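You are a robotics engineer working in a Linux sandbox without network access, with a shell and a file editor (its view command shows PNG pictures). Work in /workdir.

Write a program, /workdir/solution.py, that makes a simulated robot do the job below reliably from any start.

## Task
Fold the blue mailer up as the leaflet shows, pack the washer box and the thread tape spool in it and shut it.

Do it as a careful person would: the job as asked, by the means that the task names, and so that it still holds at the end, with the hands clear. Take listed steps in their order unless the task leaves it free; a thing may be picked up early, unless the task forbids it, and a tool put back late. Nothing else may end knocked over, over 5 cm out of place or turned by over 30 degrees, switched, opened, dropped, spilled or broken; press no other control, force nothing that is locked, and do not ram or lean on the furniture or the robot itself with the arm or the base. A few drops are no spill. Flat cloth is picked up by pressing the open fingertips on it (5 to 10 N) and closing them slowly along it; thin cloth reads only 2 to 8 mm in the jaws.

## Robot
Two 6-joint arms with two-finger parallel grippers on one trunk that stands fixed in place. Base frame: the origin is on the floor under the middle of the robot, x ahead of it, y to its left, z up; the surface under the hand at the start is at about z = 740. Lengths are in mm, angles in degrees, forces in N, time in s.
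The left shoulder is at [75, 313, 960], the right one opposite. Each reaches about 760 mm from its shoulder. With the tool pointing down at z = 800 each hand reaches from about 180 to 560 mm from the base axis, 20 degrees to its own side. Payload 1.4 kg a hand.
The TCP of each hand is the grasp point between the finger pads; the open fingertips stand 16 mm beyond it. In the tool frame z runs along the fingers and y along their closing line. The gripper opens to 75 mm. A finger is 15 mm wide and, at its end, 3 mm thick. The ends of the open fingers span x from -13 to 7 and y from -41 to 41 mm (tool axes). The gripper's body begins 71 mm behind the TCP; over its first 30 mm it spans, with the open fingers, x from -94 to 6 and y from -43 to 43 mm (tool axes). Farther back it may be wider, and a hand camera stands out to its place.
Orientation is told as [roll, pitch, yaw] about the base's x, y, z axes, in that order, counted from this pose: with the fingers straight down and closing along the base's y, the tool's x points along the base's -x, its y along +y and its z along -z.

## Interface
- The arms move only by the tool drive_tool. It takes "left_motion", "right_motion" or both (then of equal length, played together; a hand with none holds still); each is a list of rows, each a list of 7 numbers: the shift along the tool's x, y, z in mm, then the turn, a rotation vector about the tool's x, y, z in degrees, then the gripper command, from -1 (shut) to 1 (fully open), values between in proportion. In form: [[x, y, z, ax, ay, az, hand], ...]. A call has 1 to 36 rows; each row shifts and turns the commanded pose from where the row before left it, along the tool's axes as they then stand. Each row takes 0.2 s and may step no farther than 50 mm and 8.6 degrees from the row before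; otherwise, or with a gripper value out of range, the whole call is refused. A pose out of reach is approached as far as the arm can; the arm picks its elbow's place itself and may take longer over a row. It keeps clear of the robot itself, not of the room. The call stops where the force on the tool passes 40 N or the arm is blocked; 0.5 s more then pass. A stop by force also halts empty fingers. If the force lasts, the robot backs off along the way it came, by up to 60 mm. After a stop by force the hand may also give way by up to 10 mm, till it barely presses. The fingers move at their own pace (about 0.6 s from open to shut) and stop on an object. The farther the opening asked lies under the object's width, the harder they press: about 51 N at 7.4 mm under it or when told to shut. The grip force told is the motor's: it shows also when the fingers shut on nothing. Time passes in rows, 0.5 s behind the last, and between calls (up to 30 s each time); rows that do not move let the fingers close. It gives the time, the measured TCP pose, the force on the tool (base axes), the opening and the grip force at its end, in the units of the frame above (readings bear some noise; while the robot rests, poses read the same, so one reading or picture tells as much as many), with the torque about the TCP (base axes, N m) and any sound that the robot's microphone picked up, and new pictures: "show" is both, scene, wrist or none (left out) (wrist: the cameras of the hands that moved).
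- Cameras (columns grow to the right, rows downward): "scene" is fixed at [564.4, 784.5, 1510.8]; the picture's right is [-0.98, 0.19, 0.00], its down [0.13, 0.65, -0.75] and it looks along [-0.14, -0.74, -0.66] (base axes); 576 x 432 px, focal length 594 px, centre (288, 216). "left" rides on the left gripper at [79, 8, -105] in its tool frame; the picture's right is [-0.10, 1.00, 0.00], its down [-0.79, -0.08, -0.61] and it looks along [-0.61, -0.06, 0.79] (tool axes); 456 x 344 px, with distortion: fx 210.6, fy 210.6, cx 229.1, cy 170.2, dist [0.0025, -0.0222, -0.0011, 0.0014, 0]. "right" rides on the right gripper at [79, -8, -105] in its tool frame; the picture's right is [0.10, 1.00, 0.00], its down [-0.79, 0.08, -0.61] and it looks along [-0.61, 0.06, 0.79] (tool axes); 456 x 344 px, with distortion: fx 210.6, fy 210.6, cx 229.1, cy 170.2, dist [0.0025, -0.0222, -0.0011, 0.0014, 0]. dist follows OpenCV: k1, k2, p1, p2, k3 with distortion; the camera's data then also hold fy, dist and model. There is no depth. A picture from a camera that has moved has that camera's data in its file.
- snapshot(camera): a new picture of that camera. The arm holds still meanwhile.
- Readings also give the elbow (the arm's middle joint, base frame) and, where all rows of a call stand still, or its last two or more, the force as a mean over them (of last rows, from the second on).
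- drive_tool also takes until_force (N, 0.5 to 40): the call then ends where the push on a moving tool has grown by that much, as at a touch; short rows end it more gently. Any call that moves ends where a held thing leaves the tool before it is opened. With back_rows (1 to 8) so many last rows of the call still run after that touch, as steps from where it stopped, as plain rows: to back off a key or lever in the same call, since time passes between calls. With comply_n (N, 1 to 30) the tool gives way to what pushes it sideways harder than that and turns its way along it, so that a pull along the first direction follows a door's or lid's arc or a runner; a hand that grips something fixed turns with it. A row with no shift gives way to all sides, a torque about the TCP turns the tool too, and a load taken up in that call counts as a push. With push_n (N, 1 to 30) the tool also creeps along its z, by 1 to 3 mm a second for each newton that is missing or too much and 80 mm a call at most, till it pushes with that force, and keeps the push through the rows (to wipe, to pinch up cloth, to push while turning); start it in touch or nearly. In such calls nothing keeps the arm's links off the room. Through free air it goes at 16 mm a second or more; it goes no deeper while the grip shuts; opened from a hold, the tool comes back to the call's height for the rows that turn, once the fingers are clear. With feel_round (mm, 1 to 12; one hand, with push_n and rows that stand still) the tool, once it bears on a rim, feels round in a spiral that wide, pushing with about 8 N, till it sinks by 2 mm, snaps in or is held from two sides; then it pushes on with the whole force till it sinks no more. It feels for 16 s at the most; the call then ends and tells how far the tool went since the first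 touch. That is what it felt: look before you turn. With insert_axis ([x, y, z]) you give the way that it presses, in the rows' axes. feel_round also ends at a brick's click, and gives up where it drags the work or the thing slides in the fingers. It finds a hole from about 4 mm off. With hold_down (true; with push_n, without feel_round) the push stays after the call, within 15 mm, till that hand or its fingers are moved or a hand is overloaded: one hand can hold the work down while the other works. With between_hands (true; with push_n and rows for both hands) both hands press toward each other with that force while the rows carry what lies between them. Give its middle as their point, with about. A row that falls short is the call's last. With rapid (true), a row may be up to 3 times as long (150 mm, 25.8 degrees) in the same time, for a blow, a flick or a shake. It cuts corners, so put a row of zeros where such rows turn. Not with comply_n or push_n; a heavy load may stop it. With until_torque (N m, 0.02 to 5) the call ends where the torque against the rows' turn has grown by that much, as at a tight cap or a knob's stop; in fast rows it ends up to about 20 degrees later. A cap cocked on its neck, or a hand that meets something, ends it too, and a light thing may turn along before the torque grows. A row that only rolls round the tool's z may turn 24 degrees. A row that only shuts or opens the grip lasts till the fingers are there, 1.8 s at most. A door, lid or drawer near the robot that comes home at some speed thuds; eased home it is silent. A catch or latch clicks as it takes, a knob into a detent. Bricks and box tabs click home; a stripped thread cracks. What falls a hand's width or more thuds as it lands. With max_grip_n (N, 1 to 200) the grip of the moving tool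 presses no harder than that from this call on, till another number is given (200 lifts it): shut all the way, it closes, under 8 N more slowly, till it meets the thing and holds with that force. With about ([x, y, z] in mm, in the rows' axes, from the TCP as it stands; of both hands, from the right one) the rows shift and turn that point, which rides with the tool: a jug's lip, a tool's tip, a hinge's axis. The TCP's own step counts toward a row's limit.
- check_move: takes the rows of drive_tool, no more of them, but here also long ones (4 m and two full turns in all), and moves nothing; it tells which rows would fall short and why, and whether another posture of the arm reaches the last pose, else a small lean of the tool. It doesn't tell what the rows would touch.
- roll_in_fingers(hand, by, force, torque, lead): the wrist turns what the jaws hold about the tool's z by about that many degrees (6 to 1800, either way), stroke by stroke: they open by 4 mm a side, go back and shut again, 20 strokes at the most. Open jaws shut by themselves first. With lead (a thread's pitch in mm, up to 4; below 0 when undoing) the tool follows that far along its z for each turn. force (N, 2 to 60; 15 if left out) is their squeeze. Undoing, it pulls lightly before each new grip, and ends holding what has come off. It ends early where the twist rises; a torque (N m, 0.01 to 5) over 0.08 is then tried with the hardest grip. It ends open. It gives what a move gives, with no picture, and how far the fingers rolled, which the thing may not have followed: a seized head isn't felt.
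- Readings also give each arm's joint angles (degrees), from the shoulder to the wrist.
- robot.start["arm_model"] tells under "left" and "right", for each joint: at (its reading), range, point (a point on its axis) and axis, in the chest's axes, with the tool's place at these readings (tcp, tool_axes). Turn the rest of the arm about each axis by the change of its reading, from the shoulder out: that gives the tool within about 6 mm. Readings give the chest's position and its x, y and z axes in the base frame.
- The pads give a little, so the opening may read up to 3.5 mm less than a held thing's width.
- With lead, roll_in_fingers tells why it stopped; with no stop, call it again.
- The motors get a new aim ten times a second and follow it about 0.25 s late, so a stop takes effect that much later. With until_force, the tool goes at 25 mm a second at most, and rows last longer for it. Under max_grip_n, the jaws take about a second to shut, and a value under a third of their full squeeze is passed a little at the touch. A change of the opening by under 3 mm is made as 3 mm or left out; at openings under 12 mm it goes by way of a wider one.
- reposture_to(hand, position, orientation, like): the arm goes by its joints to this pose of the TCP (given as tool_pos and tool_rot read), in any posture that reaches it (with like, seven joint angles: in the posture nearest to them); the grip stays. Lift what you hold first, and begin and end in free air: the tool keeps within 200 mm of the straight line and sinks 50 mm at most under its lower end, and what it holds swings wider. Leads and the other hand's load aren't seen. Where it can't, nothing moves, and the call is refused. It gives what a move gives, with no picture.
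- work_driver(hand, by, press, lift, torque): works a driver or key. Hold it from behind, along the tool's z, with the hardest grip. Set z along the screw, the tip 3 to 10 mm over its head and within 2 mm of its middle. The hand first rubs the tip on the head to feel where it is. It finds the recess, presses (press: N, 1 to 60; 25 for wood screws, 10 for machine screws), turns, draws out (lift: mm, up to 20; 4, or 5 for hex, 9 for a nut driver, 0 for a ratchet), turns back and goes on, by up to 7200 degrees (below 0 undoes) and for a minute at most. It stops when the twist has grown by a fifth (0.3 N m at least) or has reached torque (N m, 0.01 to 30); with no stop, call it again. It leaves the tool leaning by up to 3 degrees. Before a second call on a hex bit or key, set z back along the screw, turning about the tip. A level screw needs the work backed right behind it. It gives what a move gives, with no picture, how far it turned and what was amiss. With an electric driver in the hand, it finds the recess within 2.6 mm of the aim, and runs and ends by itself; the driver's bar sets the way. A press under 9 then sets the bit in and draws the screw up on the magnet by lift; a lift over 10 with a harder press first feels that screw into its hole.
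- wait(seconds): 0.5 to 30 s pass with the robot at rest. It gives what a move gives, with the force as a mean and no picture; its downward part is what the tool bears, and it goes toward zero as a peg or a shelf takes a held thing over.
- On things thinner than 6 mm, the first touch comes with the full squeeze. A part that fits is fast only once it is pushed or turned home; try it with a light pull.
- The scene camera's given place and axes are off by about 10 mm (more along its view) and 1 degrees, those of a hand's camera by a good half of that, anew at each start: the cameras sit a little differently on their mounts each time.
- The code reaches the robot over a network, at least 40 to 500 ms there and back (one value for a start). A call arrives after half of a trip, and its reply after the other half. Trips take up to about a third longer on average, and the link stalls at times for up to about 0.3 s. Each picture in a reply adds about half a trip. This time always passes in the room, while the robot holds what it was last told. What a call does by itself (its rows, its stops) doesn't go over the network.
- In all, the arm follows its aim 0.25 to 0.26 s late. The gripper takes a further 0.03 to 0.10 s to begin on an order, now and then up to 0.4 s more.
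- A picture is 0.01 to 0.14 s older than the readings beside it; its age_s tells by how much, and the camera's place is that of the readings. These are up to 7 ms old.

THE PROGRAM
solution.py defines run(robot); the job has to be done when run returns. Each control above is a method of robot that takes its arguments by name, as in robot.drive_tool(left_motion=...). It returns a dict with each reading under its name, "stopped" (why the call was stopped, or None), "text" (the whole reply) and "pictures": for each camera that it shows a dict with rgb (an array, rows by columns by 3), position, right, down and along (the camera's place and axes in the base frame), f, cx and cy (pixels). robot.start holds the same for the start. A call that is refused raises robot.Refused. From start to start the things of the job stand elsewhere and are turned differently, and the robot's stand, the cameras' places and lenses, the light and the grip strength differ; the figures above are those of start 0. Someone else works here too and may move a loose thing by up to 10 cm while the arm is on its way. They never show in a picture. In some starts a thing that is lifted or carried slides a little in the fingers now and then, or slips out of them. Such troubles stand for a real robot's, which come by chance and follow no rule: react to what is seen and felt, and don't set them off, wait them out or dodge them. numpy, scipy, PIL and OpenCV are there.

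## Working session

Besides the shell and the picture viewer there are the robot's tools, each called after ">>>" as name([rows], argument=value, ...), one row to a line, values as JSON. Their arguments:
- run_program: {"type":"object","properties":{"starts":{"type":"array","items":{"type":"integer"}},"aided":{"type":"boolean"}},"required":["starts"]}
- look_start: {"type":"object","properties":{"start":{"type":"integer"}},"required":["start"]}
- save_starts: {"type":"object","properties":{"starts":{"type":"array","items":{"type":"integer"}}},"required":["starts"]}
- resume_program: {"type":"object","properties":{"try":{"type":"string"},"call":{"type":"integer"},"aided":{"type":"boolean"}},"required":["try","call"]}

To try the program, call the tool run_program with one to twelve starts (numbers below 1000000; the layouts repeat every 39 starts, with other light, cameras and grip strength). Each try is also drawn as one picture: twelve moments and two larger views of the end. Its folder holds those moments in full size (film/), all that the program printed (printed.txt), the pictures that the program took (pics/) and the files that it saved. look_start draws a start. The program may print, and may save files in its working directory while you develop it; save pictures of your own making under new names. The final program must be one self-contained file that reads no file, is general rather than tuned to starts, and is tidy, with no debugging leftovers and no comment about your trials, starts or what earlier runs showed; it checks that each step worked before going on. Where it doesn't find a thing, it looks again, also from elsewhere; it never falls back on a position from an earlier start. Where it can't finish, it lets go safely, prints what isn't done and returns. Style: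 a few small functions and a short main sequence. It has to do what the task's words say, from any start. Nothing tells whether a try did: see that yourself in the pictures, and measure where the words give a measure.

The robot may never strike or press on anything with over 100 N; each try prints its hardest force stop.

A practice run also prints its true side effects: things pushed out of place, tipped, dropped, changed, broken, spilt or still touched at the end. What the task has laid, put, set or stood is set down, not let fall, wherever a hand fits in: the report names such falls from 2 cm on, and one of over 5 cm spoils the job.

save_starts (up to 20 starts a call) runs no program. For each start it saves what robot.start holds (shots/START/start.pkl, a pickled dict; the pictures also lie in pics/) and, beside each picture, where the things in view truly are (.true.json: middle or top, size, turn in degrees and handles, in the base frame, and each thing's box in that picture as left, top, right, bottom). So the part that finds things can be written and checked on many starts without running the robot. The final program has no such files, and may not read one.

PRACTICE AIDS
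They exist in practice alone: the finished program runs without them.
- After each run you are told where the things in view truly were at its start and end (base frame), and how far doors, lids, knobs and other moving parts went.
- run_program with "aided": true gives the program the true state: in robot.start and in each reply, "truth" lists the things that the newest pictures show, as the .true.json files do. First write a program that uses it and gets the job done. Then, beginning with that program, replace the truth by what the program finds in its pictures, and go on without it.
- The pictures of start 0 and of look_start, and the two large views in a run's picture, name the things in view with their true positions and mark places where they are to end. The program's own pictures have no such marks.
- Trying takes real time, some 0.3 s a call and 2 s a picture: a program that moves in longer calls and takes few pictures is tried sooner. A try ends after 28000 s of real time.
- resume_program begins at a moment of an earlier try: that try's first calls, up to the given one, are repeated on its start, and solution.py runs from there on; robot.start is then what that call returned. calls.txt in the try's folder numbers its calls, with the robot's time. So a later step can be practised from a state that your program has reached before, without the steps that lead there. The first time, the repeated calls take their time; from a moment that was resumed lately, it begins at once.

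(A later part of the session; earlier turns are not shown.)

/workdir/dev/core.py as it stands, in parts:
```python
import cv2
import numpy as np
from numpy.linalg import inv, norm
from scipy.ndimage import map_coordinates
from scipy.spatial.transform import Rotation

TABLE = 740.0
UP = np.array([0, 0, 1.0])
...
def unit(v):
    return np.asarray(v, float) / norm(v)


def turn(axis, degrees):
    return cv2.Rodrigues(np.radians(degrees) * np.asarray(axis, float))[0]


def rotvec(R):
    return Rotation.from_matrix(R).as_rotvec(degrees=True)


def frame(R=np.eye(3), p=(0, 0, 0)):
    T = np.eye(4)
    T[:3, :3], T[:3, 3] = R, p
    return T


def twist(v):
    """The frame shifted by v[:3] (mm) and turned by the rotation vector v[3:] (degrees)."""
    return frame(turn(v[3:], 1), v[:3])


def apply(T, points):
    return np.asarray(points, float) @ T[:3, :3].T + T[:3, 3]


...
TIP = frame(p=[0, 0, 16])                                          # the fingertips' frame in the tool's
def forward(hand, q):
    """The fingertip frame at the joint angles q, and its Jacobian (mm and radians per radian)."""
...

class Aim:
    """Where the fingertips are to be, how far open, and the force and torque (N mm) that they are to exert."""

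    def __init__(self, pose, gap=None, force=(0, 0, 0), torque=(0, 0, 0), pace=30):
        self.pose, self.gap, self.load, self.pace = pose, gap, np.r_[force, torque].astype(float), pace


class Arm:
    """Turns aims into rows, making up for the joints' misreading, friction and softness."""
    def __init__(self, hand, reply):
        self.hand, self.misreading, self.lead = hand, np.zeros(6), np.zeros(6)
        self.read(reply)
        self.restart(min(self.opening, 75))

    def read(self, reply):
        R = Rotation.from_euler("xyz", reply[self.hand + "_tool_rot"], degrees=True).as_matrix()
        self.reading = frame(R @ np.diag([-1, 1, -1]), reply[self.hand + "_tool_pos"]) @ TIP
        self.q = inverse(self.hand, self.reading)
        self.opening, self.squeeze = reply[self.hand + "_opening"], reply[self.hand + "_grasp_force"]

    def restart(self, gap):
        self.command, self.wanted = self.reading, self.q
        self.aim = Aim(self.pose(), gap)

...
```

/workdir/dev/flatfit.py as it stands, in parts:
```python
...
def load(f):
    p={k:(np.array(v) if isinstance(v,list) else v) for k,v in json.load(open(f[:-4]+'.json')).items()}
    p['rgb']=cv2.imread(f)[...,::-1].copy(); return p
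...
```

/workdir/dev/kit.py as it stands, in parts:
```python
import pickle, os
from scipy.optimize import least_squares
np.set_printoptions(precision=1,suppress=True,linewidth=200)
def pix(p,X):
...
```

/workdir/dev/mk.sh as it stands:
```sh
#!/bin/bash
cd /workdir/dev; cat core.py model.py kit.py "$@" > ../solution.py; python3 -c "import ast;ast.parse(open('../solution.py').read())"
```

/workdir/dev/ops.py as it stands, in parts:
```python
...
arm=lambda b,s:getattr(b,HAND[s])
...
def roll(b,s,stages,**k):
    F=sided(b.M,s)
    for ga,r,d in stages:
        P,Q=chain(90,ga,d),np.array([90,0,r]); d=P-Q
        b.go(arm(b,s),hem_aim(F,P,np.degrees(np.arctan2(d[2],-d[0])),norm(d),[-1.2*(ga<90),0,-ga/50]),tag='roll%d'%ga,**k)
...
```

>>> resume_program(try="046_start18", call=42, aided=true)

```text
start 18: the program ran to its end; ended at 87 s after 9 calls; force stops 0; side effects: returns back is still touched; picture: runs/047_start18/film.png
truly, at the start (base frame, mm): blue mailer middle [421.0, -96.0, 741.0], turned -135.0 degrees; washer box middle [581.0, 189.0, 749.0], turned 152.0 degrees; blue mailer inside top [424.0, -99.0, 743.0], turned -135.0 degrees; thread tape spool middle [665.0, 78.0, 748.0], turned 45.0 degrees; blue mailer right front ear middle [287.0, -115.0, 741.0], turned to -0.0 degrees (shut 90.0, open 0.0); blue mailer right outer wall middle [338.0, -179.0, 741.0], turned to -0.0 degrees (shut 90.0, open 0.0); blue mailer right wall top middle [315.0, -202.0, 741.0], turned to 0.0 degrees (shut 90.0, open 0.0); blue mailer front wall middle [363.0, -37.0, 741.0], turned to 0.0 degrees (shut 90.0, open 0.0); blue mailer right inner wall middle [293.0, -224.0, 741.0], turned to 0.0 degrees (shut 90.0, open 0.0); blue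 mailer right back ear middle [402.0, -230.0, 741.0], turned to 0.0 degrees (shut 90.0, open 0.0); blue mailer back wall middle [480.0, -155.0, 741.0], turned to -0.0 degrees (shut 90.0, open 0.0); blue mailer left front ear middle [440.0, 39.0, 741.0], turned to -0.0 degrees (shut 90.0, open 0.0); blue mailer left outer wall middle [504.0, -13.0, 741.0], turned to -0.0 degrees (shut 90.0, open 0.0); blue mailer right lid wing middle [468.0, -282.0, 741.0], turned to 0.0 degrees (shut 90.0, open 0.0); blue mailer lid middle [537.0, -212.0, 741.0], turned to -0.0 degrees (shut 90.0, open 0.0); blue mailer left back ear middle [556.0, -77.0, 741.0], turned to 0.0 degrees (shut 90.0, open 0.0)
truly, at the end (base frame, mm): blue mailer middle [426.0, -96.0, 742.0], turned -137.0 degrees; washer box middle [581.0, 189.0, 749.0], turned 152.0 degrees; blue mailer inside top [429.0, -99.0, 743.0], turned -137.0 degrees; thread tape spool middle [665.0, 78.0, 748.0], turned 45.0 degrees; blue mailer right back ear middle [402.0, -230.0, 742.0], turned to 0.2 degrees (shut 90.0, open 0.0); blue mailer back wall middle [483.0, -157.0, 741.0], turned to 0.1 degrees (shut 90.0, open 0.0); blue mailer right lid wing middle [466.0, -284.0, 742.0], turned to 0.2 degrees (shut 90.0, open 0.0); blue mailer lid middle [538.0, -217.0, 742.0], turned to 0.1 degrees (shut 90.0, open 0.0); blue mailer right outer wall middle [340.0, -176.0, 742.0], turned to 0.5 degrees (shut 90.0, open 0.0); blue mailer right wall top middle [316.0, -198.0, 742.0], turned to -0.0 degrees (shut 90.0, open 0.0); blue mailer right inner wall middle [293.0, -220.0, 742.0], turned to -0.0 degrees (shut 90.0, open 0.0); blue mailer tuck flap middle [591.0, -274.0, 742.0], turned to -0.0 degrees (shut 90.0, open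 0.0); blue mailer left lid wing middle [610.0, -151.0, 742.0], turned to 0.0 degrees (shut 90.0, open 0.0); blue mailer left back ear middle [561.0, -82.0, 742.0], turned to 0.0 degrees (shut 90.0, open 0.0); blue mailer right front ear middle [291.0, -110.0, 742.0], turned to 0.0 degrees (shut 90.0, open 0.0); blue mailer front wall middle [370.0, -35.0, 742.0], turned to 0.7 degrees (shut 90.0, open 0.0)
truly, parts that move: blue mailer right front ear turns from 90 (shut) to 0 (open) degrees: -0 at the start, -0 to -0 on the way, 0 at the end; blue mailer right outer wall turns from 90 (shut) to 0 (open) degrees: -0 at the start, -0 to 0.5 on the way, 0.5 at the end; blue mailer right wall top turns from 90 (shut) to 0 (open) degrees: 0 at the start, 0 to 0 on the way, -0 at the end; blue mailer front wall turns from 90 (shut) to 0 (open) degrees: 0 at the start, -0.1 to 0.9 on the way, 0.7 at the end; blue mailer right inner wall turns from 90 (shut) to 0 (open) degrees: 0 at the start, 0 to 0 on the way, -0 at the end; blue mailer right back ear turns from 90 (shut) to 0 (open) degrees: 0 at the start, 0 to 0.2 on the way, 0.2 at the end; blue mailer back wall turns from 90 (shut) to 0 (open) degrees: -0 at the start, -0 to 4.2 on the way, 0.1 at the end; blue mailer left front ear turns from 90 (shut) to 0 (open) degrees: -0 at the start, -0 to -0 on the way, -0 at the end
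#43 above l p [-50.  -83.8  11.3] e [ 2.  -0.6  1.3] r [ 0. -0. -0.] F [-0.4  0.3 -1.5] o 72.0 g 0.1
      outer tip [ -50.   -48.2   16.3  -50.  -119.5    6.2]
#44 table l p [-49.5 -87.7   4.2] e [ 2.5 -4.5 -0.8] r [-1. -0. -0.] F [-0.5  0.7 -5.8] o 71.8 g 0.0
        [421.0, -96.0, 742.0] -135.0 0
      outer tip [ -49.3  -52.1    8.6  -49.7 -123.4   -0.2]
#45 edge0 l p [-49.4 -74.4   6.1] e [2.6 4.8 1.1] r [ 1.  0. -1.] F [-0.3  3.7 -5.4] o 72.2 g 0.6
      outer tip [ -48.9  -38.8   11.7  -49.9 -110.1    0.5]
#46 edge l p [-52.4 -70.1   6.4] e [-0.4  6.1  1.4] r [ 1.  0. -1.] F [ 0.2  6.8 -4.1] o 72.6 g 2.5
        [424.0, -96.0, 742.0] -136.0 0
      outer tip [ -52.   -34.3   12.2  -52.8 -105.9    0.5]
#47 ease l p [-53.9 -69.4   7.7] e [-1.9  6.8  2.7] r [ 1.  1. -1.] F [ 0.3  4.5 -1.7] o 72.4 g 1.9
      outer tip [ -53.4  -33.7   13.5  -54.3 -105.2    1.9]
#48 a4 l p [-55.4 -68.4  21.6] e [-3.4  7.6  4.3] r [ 2.  1. -1.] F [ 0.6  3.8 -0.4] o 72.4 g 1.9
       back=4 [426.0, -96.0, 745.0] -137.0 4
      outer tip [ -55.   -32.9   28.5  -55.8 -104.    14.8]
#49 a25 l p [-50.8 -31.   95.5] e [ 1.2 31.3 15.7] r [ 6.  0. -1.] F [ 0.1  1.1 -1.3] o 72.0 g 0.1
        [426.0, -96.0, 742.0] -137.0 0
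#50 a55 l p [-51.3   7.9 141.9] e [ 0.7 11.   5. ] r [ 2.  0. -1.] F [ 0.1  0.5 -0.7] o 72.0 g 0.0
        [426.0, -96.0, 742.0] -137.0 0
#51 top l p [-50.4 140.3 155.9] e [1.6 1.  1.3] r [ 0.  0. -0.] F [-0.2  2.  -1.2] o 72.0 g 0.1
        [426.0, -96.0, 742.0] -137.0 0
```

View /workdir/tmp/a.png

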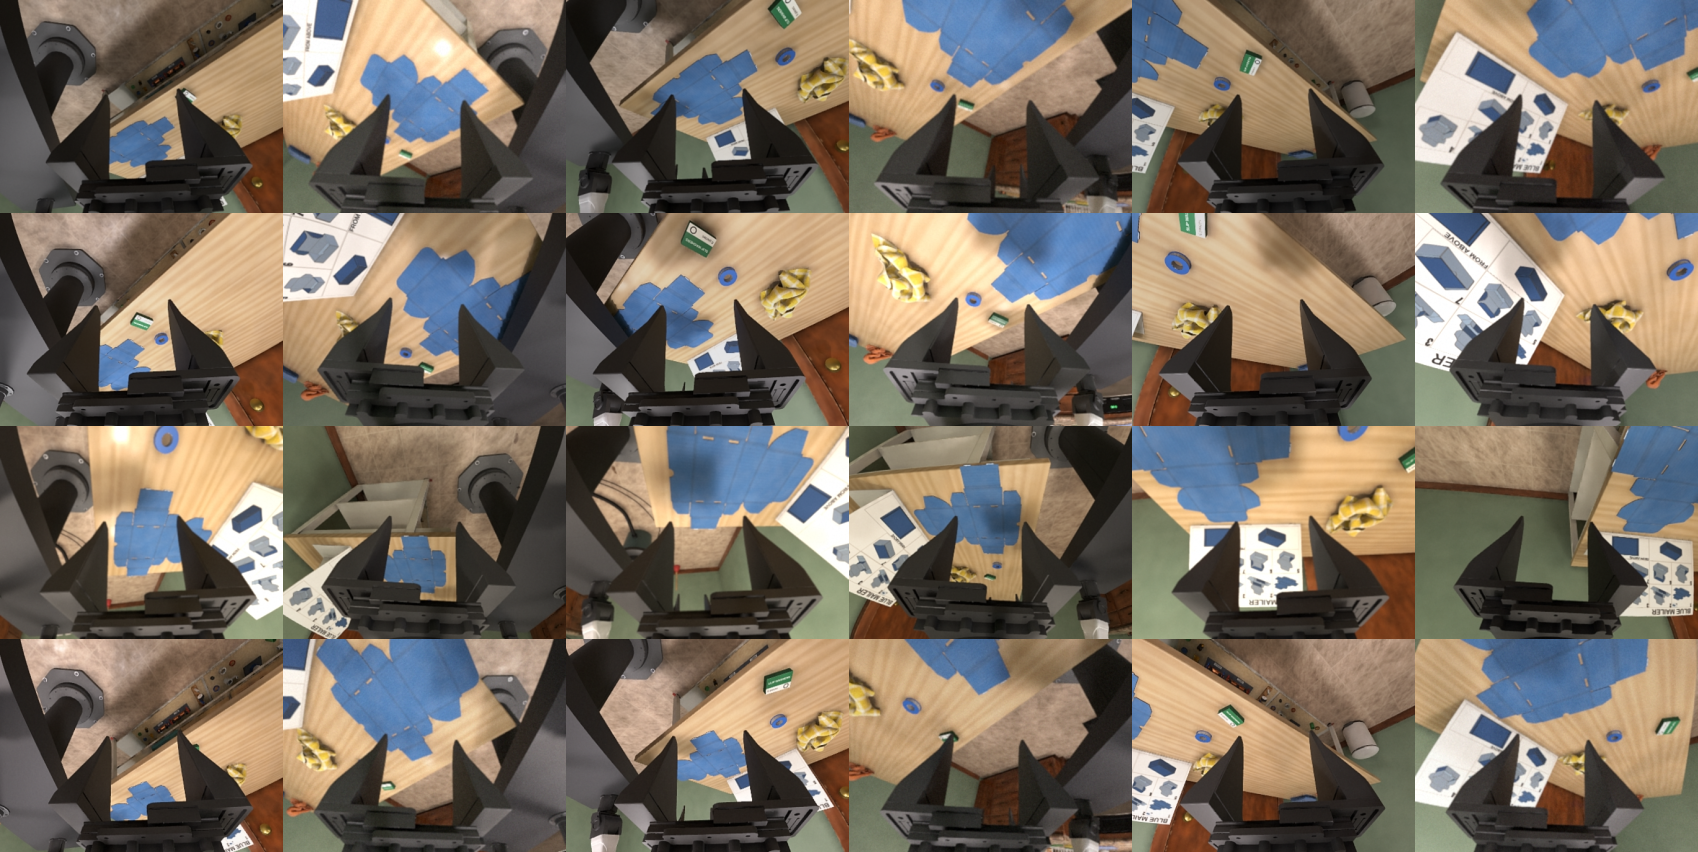

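```bash
cd /workdir/dev
mkdir -p ../src; cp core.py ../src/core.py; cd ../src; python3 - <<'E'
import pickle,cv2,numpy as np,glob
rows=[]
for k in (18,22,33,4):
    fs=sorted(glob.glob('/workdir/runs/046_start%d/v0*.pkl'%k))[:6]; r=[]
    for f in fs:
        im=cv2.GaussianBlur(pickle.load(open(f,'rb'))['pic']['rgb'].astype(np.float32),(0,0),1.2); R,G,B=im.transpose(2,0,1)+8
        r.append(cv2.resize(np.clip(np.dstack([np.log(R/G)*500,np.log(G/B)*500,np.log(B/R)*300]),0,255).astype(np.uint8)[...,[2,1,0]][...,::-1],None,fx=.62,fy=.62,interpolation=cv2.INTER_AREA))
    rows.append(np.hstack(r))
cv2.imwrite('/workdir/tmp/a.png',np.vstack(rows))
E
```

```text
(no output)
```

View /workdir/tmp/a.png

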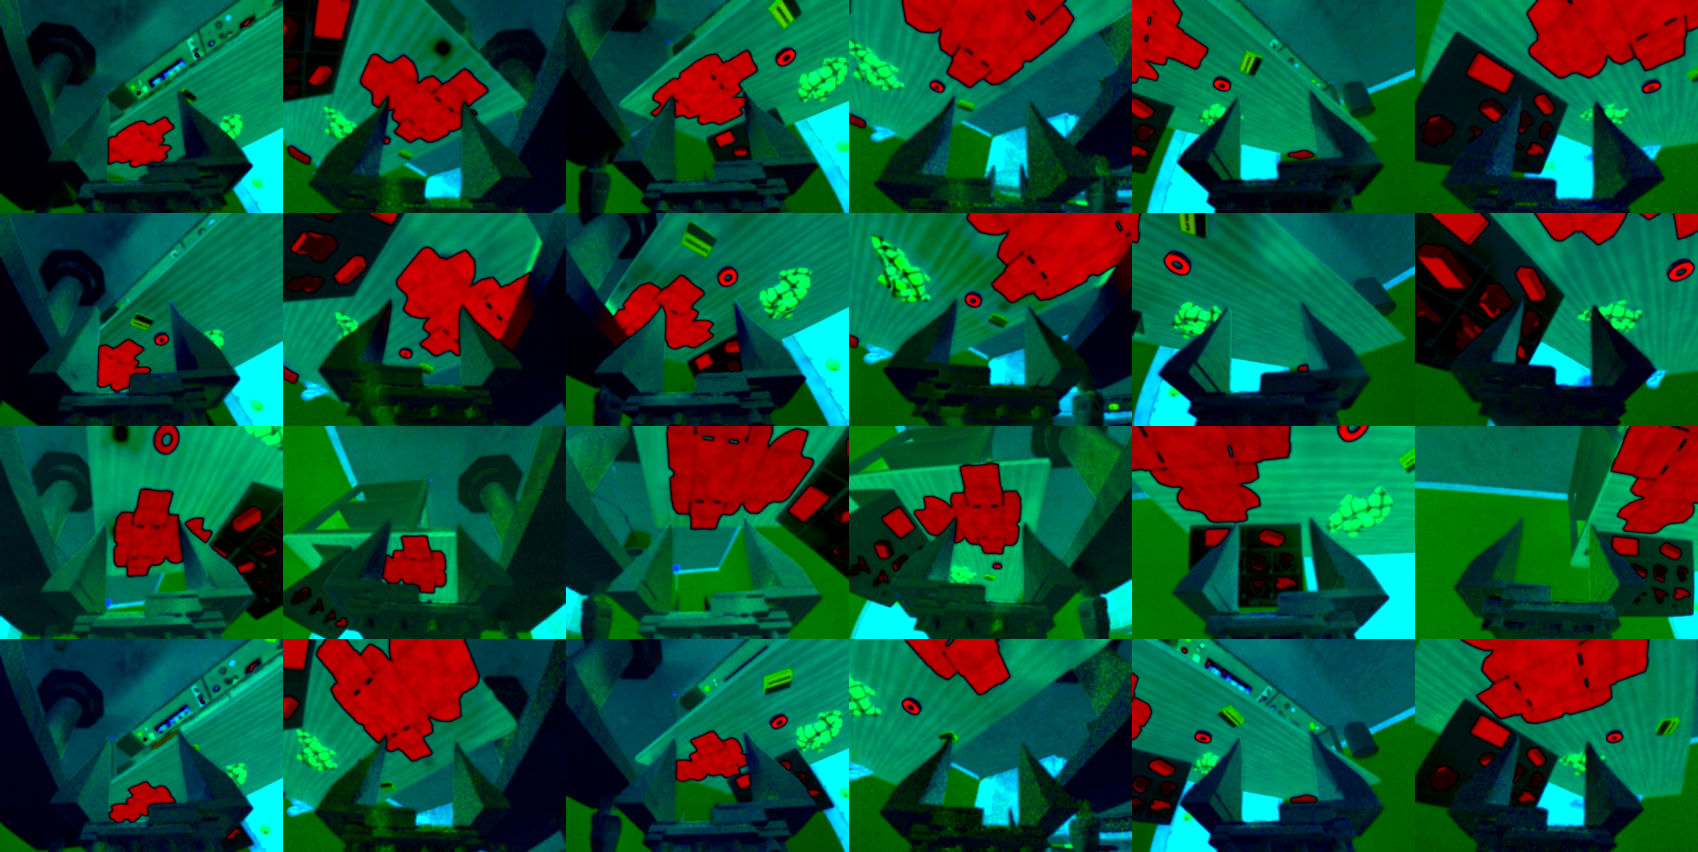

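```bash
cd /workdir/src; cat > model.py <<'E'


# ---------------------------------------------------------------- the mailer
# Its frame lies under the middle of the floor panel, with x to the right and y toward the lid.
# A side is 1 (right) or -1 (left); a wall is 1 (back) or -1 (front).

THICK = 3.0
WALL = {1: "back", -1: "front"}
NAME = {1: "right", -1: "left"}


def mirrored(points):
    return [(-x, y) for x, y in points[::-1]]


def build_panels():
    """name -> (parent, point on the crease, crease axis, outline), in the flat blank's frame."""
    across = {
        "floor": (None, 0, [(88.2, -53.9), (88.2, 53.9)]),
        "front": ("floor", -53.9, [(0.1, -100.9), (5.5, -102.4), (9.5, -106.4), (11, -111.9), (85, -111.9),
                                   (85, -53.9)]),
        "back": ("floor", 53.9, [(85, 53.9), (85, 111.9)]),
        "lid": ("back", 111.9, [(77, 111.9), (77, 216.6)]),
        "flap": ("lid", 216.6, [(73, 216.6), (73, 244), (71, 254), (65.4, 262.4), (57, 268), (47, 270)]),
    }
    ear = [(85, 57.5), (131, 57.5), (134.6, 61), (134.6, 94), (110, 108), (85, 110)]
    sides = {
        "outer": ("floor", 88.2, [(88.2, -54.5), (146.2, -54.5), (146.2, 54.5), (88.2, 54.5)]),
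        "top": ("outer", 146.2, [(146.2, -51), (153.2, -51), (153.2, 51), (146.2, 51)]),
        "inner": ("top", 153.2, [(153.2, -51), (208, -48), (208, 48), (153.2, 51)]),
        "front ear": ("front", 85, [(x, -y) for x, y in ear[::-1]]),
        "back ear": ("back", 85, ear),
        "wing": ("lid", 77, [(77, 114), (87, 117), (97, 123), (108, 133), (118, 146), (126, 160), (126, 193),
                             (77, 210)]),
    }
    panels = {name: (parent, (0, y), (np.sign(y), 0), half + mirrored(half))
              for name, (parent, y, half) in across.items()}
    for side in NAME:
        for name, (parent, x, outline) in sides.items():
            panels[named(side, name)] = (named(side, parent) if parent in sides else parent, (side * x, 0),
                                         (0, -side), outline if side > 0 else mirrored(outline))
    return panels


def named(side, part):
    return f"{NAME[side]} {part}"


def panel_at(points):
    """Which panel, counted from 1, lies at these points of the flat blank."""
    i = np.clip(np.nan_to_num(points[..., :2]) * 2 + 600, 0, 1199).round().astype(int)
    return LAYOUT[i[..., 1], i[..., 0]]


def build_rims():
    """The panels' outlines in short pieces: each piece's panel, its two ends and its outward normal."""
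    layout, pieces = np.zeros((1200, 1200), np.uint8), []
    for index, (*_, outline) in enumerate(PANELS.values()):
        corners = np.c_[outline, np.zeros(len(outline))]
        cv2.fillPoly(layout, [np.int32(corners[:, :2] * 2 + 600.5)], index + 1)
        for a, b in zip(corners, np.roll(corners, -1, 0)):
            line = np.linspace(a, b, int(norm(b - a) / 9) + 2)
            pieces += [(index, p, q, np.cross(unit(b - a), UP)) for p, q in zip(line, line[1:])]
    return layout, *map(np.array, zip(*pieces))


PANELS = build_panels()
LAYOUT, RIM_PANEL, RIM_START, RIM_END, RIM_NORMAL = build_rims()
RIM_IS_CUT = panel_at((RIM_START + RIM_END) / 2 + RIM_NORMAL) == 0


def panel_frames(angles):
    """Where each panel's flat coordinates lie in the mailer's frame, at these crease angles."""
    frames = {None: np.eye(4)}
    for name, (parent, point, axis, _) in PANELS.items():
        frames[name] = frames[parent] @ hinge([*point, THICK / 2], [*axis, 0], angles.get(name, 0))
    return np.array([frames[name] for name in PANELS])
E
python3 - <<'E'
s=open('core.py').read()
s=s.replace('''def apply(T, points):''','''def hinge(point, axis, degrees):
    """The turn about an axis through this point."""
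    R = turn(axis, degrees)
    return frame(R, point - R @ point)


def flat(x, y, yaw):
    """A frame that lies on the table."""
    return frame(turn(UP, yaw), [x, y, TABLE])


def place(T):
    """x, y and yaw of a frame."""
    return np.array([T[0, 3], T[1, 3], np.degrees(np.arctan2(T[1, 0], T[0, 0]))])


def apply(T, points):''')
s=s.replace('''class Aim:''','''FINGER = np.array([[0, 2, 8, 16, 26, 36, 46, 56, 87],              # from the tip: distance, thickness, width
                   [3, 3.4, 4.5, 5.9, 7.6, 11.6, 15.8, 20, 27], [10, 12, 18, 26, 35, 43, 52, 60, 78]]).T


def finger_parts(gap):
    """The fingers as convex sets of points in the fingertip frame."""
    sections = np.array([[[6, gap / 2, -d], [6, gap / 2 + thick, -d], [6 - wide, gap / 2 + d / 22, -d]]
                         for d, thick, wide in FINGER])
    return [sections[i:i + 2].reshape(-1, 3) * [1, s, 1] for i in range(len(FINGER) - 1) for s in (1, -1)]


def block(low, high):
    return np.array(list(product(*zip(low, high))), float)


PALM, WRIST = block([-94, -45, -120], [8, 45, -84]), block([-85, -42, -250], [0, 42, -120])
CAMERA = block([0, -20, -150], [104, 20, -108])


class Aim:''')
s=s.replace('import cv2\n','from itertools import product\n\nimport cv2\n').replace('from scipy.ndimage import map_coordinates\n','from scipy.optimize import least_squares\n')
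s=s.replace('''        self.restart(min(self.opening, 75))
''','''        self.restart(min(self.opening, 75))
        seen = reply["pictures"][hand]
        self.mount = inv(self.reading) @ frame(np.c_[seen["right"], seen["down"], seen["along"]], seen["position"])
''')
open('core.py','w').write(s)
E
cat > vision.py <<'E'


# ---------------------------------------------------------------- vision

class View:
    """A hand's picture, rid of distortion. Pixels that a hand or the dark robot covers count as unknown."""

    def __init__(self, arm, other, picture):
        self.arm, self.q, self.gap = arm, arm.q, arm.opening
        self.K = np.array([[picture["f"], 0, picture["cx"]], [0, picture["fy"], picture["cy"]], [0, 0, 1]])
        self.rgb = cv2.undistort(picture["rgb"], self.K, np.array(picture["dist"])).astype(np.float32)
        red, _, blue = cv2.split(self.rgb)
        blueness = (blue - red) / (blue + red + 20)
        self.blue = np.clip((blueness - .04) / .16, 0, 1)
        to_camera = inv(self.pose()) @ other.pose()
        hands = [apply(inv(arm.mount), part) for part in finger_parts(self.gap) + [PALM]]
        hands += [apply(to_camera, part) for part in finger_parts(other.opening) + [PALM, WRIST, CAMERA]]
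        dark = cv2.blur(np.float32((self.rgb.max(2) < 60) & (blueness < .22)), (5, 5)) > .7
        self.known = 1 - cv2.dilate(np.maximum(self.paint(hands), dark), np.ones((7, 7))).astype(np.float32)

    def pose(self):
        return forward(self.arm.hand, self.q + self.arm.misreading)[0] @ self.arm.mount

    def pixels(self, points):
        """Where points in the camera's frame show."""
        return (points[..., :2] / np.maximum(points[..., 2:], 8)) * self.K.diagonal()[:2] + self.K[:2, 2]

    def paint(self, solids):
        """The silhouette of convex sets of points in the camera's frame."""
        image = np.zeros(self.blue.shape, np.uint8)
        for solid in solids:
            if solid[:, 2].max() > 8:
                cv2.fillPoly(image, [cv2.convexHull(np.int32(self.pixels(solid) * 16))], 1, shift=4)
        return image

    def paint_mailer(self, pose, angles):
        """Where the mailer would show blue: on its faces, but not on its cut edges."""
        frames = inv(self.pose()) @ pose @ panel_frames(angles)
        own = frames[RIM_PANEL]
        corners = np.stack([RIM_START, RIM_END, RIM_END + THICK * UP, RIM_START + THICK * UP], 1)
        corners = corners @ own[:, :3, :3].transpose(0, 2, 1) + own[:, None, :3, 3]
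        pixels, image = np.int32(self.pixels(corners) * 16), np.zeros(self.blue.shape, np.uint8)
        for index, face in product(range(len(frames)), (0, 3)):
            cv2.fillPoly(image, [pixels[RIM_PANEL == index, face]], 1, shift=4)
        image = cv2.erode(image, cv2.getStructuringElement(cv2.MORPH_CROSS, (3, 3)))
        middles, back = corners.mean(1), inv(frames)
        cuts = np.flatnonzero(RIM_IS_CUT & (np.einsum("nij,nj,ni->n", own[:, :3, :3], RIM_NORMAL, middles) < 0))
        rays, eye = middles[cuts] @ back[:, :3, :3].transpose(0, 2, 1), back[:, None, :3, 3]
        reach, panels = (THICK / 2 - eye[..., 2]) / (rays[..., 2] + 1e-9), np.arange(len(frames))[:, None]
        hides = (reach > 0) & (reach < .99) & (panel_at(eye + reach[..., None] * rays) == panels + 1)
        cv2.fillPoly(image, pixels[cuts[~(hides & (panels != RIM_PANEL[cuts])).any(0)]], 0, shift=4)
        return image

    def from_above(self, image, height=0):
        """An image of this view as it maps onto the table's grid."""
        points = apply(inv(self.pose()), GRID + height * UP)
        return cv2.remap(image, np.float32(self.pixels(points)), None, cv2.INTER_LINEAR) * (points[..., 2] > 8)


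def align(seen, known, paint, spread, step, blurs, start=None):
    """The parameters, expected within spread of zero, with which paint's image matches the seen one best,
    and the information that the image gives on them. A step moves the painted edges by about a pixel."""
    v, prior = np.zeros(len(spread)) if start is None else np.array(start, float), np.diag(np.power(spread, -2.))
    for blur in blurs:
        def soften(image):
            small = cv2.resize(image * known, None, fx=1 / blur, fy=1 / blur, interpolation=cv2.INTER_AREA)
            return cv2.GaussianBlur(small, (0, 0), 1).ravel()
        miss = soften(seen - paint(v))
        J = np.array([soften(np.float32(paint(v + h)) - paint(v - h)) / h.sum() / 2
                      for h in np.diag(step) * max(1, blur / 2)])
        weighted = J * .3 * min(blur, 3) ** 3 / (1 + (miss / .35) ** 2) ** 2
        information = weighted @ J.T
        v = v + np.linalg.solve(information + prior, weighted @ miss - prior @ v)
    return v, information


def find_mount(views):
    """Sets where the camera truly sits on the hand, from the fingers, which are dark in all these views."""
    view, light = views[0], np.mean([v.rgb.max(2) for v in views], 0)
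    parts, mount = finger_parts(view.gap)[:-2], view.arm.mount
    around = cv2.dilate(cv2.blur(light, (3, 3)), np.ones((9, 9)))
    dark = np.clip((np.minimum(around, 170) * .5 + 45 - light) / 40, 0, 1) * (light < 120)
    known = cv2.dilate(view.paint([apply(inv(mount), part) for part in parts[:-4]]), np.ones((41, 41)))
    known[int(len(known) * .64):] = 0
    v, _ = align(dark, np.float32(known), lambda v: view.paint([apply(inv(mount @ twist(v)), p) for p in parts]),
                 [5, 5, 5, .5, .5, .5], [.7, .7, 1.5, .3, .3, .8], (8, 8, 4, 4, 2, 2, 1, 1, 1))
    view.arm.mount = mount @ twist(v)


def mismatch(view, pose, angles):
    """How much of the seen and the expected blue fails to coincide, in pixels."""
    return (cv2.blur((view.blue - view.paint_mailer(pose, angles)) * view.known, (3, 3)) ** 2).sum()


def fit_mailer(view, pose, angles, spread, creases=(), blurs=(8, 8, 4, 4, 2, 2, 1, 1)):
    """The mailer's pose and the angles of these creases as a view shows them, and the information on the pose."""
    def changed(v):
        return pose @ twist(v[:6]), {**angles, **{name: angles[name] + d for name, d in zip(creases, v[6:])}}
    v, information = align(view.blue, view.known, lambda v: view.paint_mailer(*changed(v)),
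                           [*spread] + [12] * len(creases), [1.2, 1.2, 1.5, .6, .6, .5] + [1.5] * len(creases), blurs)
    return *changed(v), information[:6, :6]


CELL = 4
GRID = np.dstack([*np.mgrid[60:860:CELL, -640:760:CELL], np.full((200, 350), TABLE)])


def mosaic(views, images, height=0):
    """The mean of these views' images on the table's grid, and where any of them knows the table."""
    weights = [v.from_above(v.known, height) / norm(GRID - v.pose()[:3, 3], axis=2) ** 4 for v in views]
    total = sum(weights)
    return sum(w * v.from_above(i, height) for w, v, i in zip(weights, views, images)) / (total + 1e-20), total > 0


def find_blank(views):
    """The rough pose of the flat blank, by its outline in the views' blue, or None."""
    blue, known = mosaic(views, [v.blue for v in views])
    around = np.dstack([*np.mgrid[-280:281:CELL, -280:281:CELL], np.zeros((141, 141))])
    best = (0, None)
    for yaw in range(-180, 180, 4):
        shape = np.float32(panel_at(around @ turn(UP, yaw)) > 0)
        score = cv2.filter2D(np.float32((2 * blue - 1) * known), -1, shape / shape.sum(), borderType=0)
        best = max(best, (score.max(), flat(*GRID.reshape(-1, 3)[score.argmax(), :2], yaw)), key=lambda b: b[0])
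    return best[1] if best[0] > .35 else None


def calibrate(arms, views, pose):
    """Sets the arms' misreadings so that all views agree on the flat blank, and gives its pose."""
    sights = []
    for view in views:
        seen, _, information = fit_mailer(view, pose, {}, [20, 20, 10, 2.5, 2.5, 4], blurs=(16, 16, 8, 8, 4, 4, 2, 1, 1))
        doubt = inv(information + 1e-4 * np.eye(6)) + np.diag([.8, .8, 1.2, .2, .2, .2]) ** 2
        sights.append((view, inv(view.pose()) @ seen, np.linalg.cholesky(inv(doubt)).T))

    def misses(v):
        arms[0].misreading, arms[1].misreading = v[:6], v[6:12]
        offs = [(inv(view.pose() @ seen) @ flat(*v[12:]), weight) for view, seen, weight in sights]
        return np.r_[v[:12] / np.tile([.7, 1.2, 1.2, 1.8, 1.8, 2.5], 2),
                     np.ravel([weight @ np.r_[off[:3, 3], rotvec(off[:3, :3])] for off, weight in offs])]
    v = least_squares(misses, np.r_[arms[0].misreading, arms[1].misreading, place(pose)], loss="soft_l1").x
    misses(v)
    return flat(*v[12:])
E
cat > tv.py <<'E'
# offline helpers
import pickle,glob,time,os,sys
for f in ('core','model','vision'): exec(open('/workdir/src/%s.py'%f).read())
np.set_printoptions(precision=1,suppress=True,linewidth=200)
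def se3(v): return frame(Rotation.from_rotvec(v[3:]).as_matrix(),v[:3])
NOM={'left':inv(TIP)@se3([79.2,7.7,-104.2,-0.4964,-0.5475,1.6017]),'right':inv(TIP)@se3([79.2,-7.8,-104.4,-0.5337,-0.4839,1.4153])}
def mkarms():
    A={}
    for h in NOM:
        a=Arm.__new__(Arm); a.hand=h; a.misreading=np.zeros(6); a.mount=NOM[h]; A[h]=a
    return A
def load(f,A,cal=False):
    d=pickle.load(open(f,'rb'))
    for h,a in A.items():
        a.q=d['q'][h]; a.opening=d['op'][h]
        if cal: a.misreading=d['mis'][h]; a.mount=inv(TIP)@d['mount'][h]
    v=View(A[d['cam']],A['left' if d['cam']=='right' else 'right'],d['pic']); v.d=d; return v
def overlay(v,img):
    o=(v.rgb[...,::-1]*(.6+.4*v.known[...,None])).astype(np.uint8); e=cv2.morphologyEx(img,cv2.MORPH_GRADIENT,np.ones((2,2)))>0; o[e]=(0,0,255); return o
def sheet(ims,cols,sc=1):
    ims=[cv2.resize(i,None,fx=sc,fy=sc,interpolation=cv2.INTER_AREA) for i in ims]
    while len(ims)%cols: ims.append(ims[0]*0)
    cv2.imwrite('/workdir/tmp/a.png',np.vstack([np.hstack(ims[i:i+cols]) for i in range(0,len(ims),cols)]))
E
cat > t1.py <<'E'
exec(open('tv.py').read()); ims=[]
for k in (18,22,33,4):
    fs=[f for f in sorted(glob.glob('/workdir/runs/046_start%d/v0*.pkl'%k)) if 'scene' not in f]; A=mkarms(); old=pickle.load(open(fs[-1],'rb'))
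    V=[load(f,A) for f in fs[:6]]; t=time.time()
    for h in A:
        find_mount([v for v in V if v.arm.hand==h]); D=inv(inv(TIP)@old['mount'][h])@A[h].mount
        print(k,h,'mount vs old',D[:3,3],rotvec(D[:3,:3]),'tip shift',apply(A[h].mount@inv(inv(TIP)@old['mount'][h]),[0,0,0]))
    V=[load(f,A) for f in fs[:6]]; t1=time.time(); M=find_blank(V); t2=time.time(); print('  rough',place(M),old['tm']['centre'],old['tm']['yaw'])
    M=calibrate([A['left'],A['right']],V,M); print('  cal',place(M),A['left'].misreading,A['right'].misreading,'old',old['mis']['left'],old['mis']['right'],'t %.1f %.1f %.1f'%(t1-t,t2-t1,time.time()-t2))
    ims+=[overlay(v,v.paint_mailer(M,{})) for v in V]
sheet(ims,6,.62)
E
python3 t1.py
```

```text
18 left mount vs old [ 0.2 -0.6  1.6] [ 0.1 -0.1  0. ] tip shift [-0.3 -0.1  1.7]
18 right mount vs old [ 0.4 -0.2  1.1] [ 0.2 -0.2  0. ] tip shift [ 0.  -0.   1.3]
  rough [ 408. -100. -136.] [421.0, -96.0, 742.0] -135.0
  cal [ 422.7  -94.4 -134.5] [-0.7 -0.6  0.5 -0.3 -0.2  4.3] [-0.2 -1.1 -0.4 -0.6 -0.7  1.1] old [ 0.  -0.2  0.9 -0.7  0.9  4.5] [ 0.4 -1.8  2.2 -2.7  0.4  1.8] t 0.4 0.5 1.4
22 left mount vs old [-2.8 -4.   5.2] [ 0.6 -0.1  0.6] tip shift [ 1.7 -2.8  7.5]
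22 right mount vs old [ 0.4 -1.8  2.5] [-0.1 -0.1  0.1] tip shift [-0.3  0.1  2.9]
  rough [ 260. -124. -136.] [244.0, -131.0, 741.0] -135.0
  cal [ 230.3 -130.7 -134.8] [ 0.2 -1.   0.2  2.8 -0.5 -1.7] [ 0.8 -0.7  0.3  2.8  0.8 -2.4] old [-0.4  1.  -0.5  1.7  1.5 -3.4] [-0.1  2.1 -1.6  1.9  1.5 -3. ] t 0.3 0.4 1.5
33 left mount vs old [ 0.5 -0.7  2.2] [ 0.2 -0.2  0.1] tip shift [-0.3 -0.   2.5]
33 right mount vs old [ 0.5 -1.  -5.7] [ 0.2  0.1 -0.1] tip shift [ 4.7  0.3 -3.7]
  rough [448.  84. -88.] [437.0, 83.0, 741.0] -90.0
  cal [426.7  75.4 -91.4] [ 0.7 -1.7  0.9  1.3 -0.4  2.6] [-1.2 -0.3 -0.1  4.8 -0.5  0.8] old [0. 0. 0. 0. 0. 0.] [0. 0. 0. 0. 0. 0.] t 0.3 0.5 1.4
4 left mount vs old [ 0.  -1.   1.8] [-0. -0.  0.] tip shift [-0.4 -0.   1.9]
4 right mount vs old [ 0.8 -0.4  1.7] [ 0.3 -0.2  0.3] tip shift [-0.1  0.2  1.9]
  rough [ 524. -280.  120.] [519.0, -269.0, 741.0] 121.0
  cal [ 512.8 -266.7  122. ] [-0.2 -0.8 -0.3  2.8 -0.   1.3] [ 0.1 -1.4  1.   0.9 -0.6 -3.2] old [-0.5  0.4  0.2  1.   0.1  0.1] [ 0.   0.1 -0.2  0.5 -0.2 -2.1] t 0.3 0.5 1.3
```

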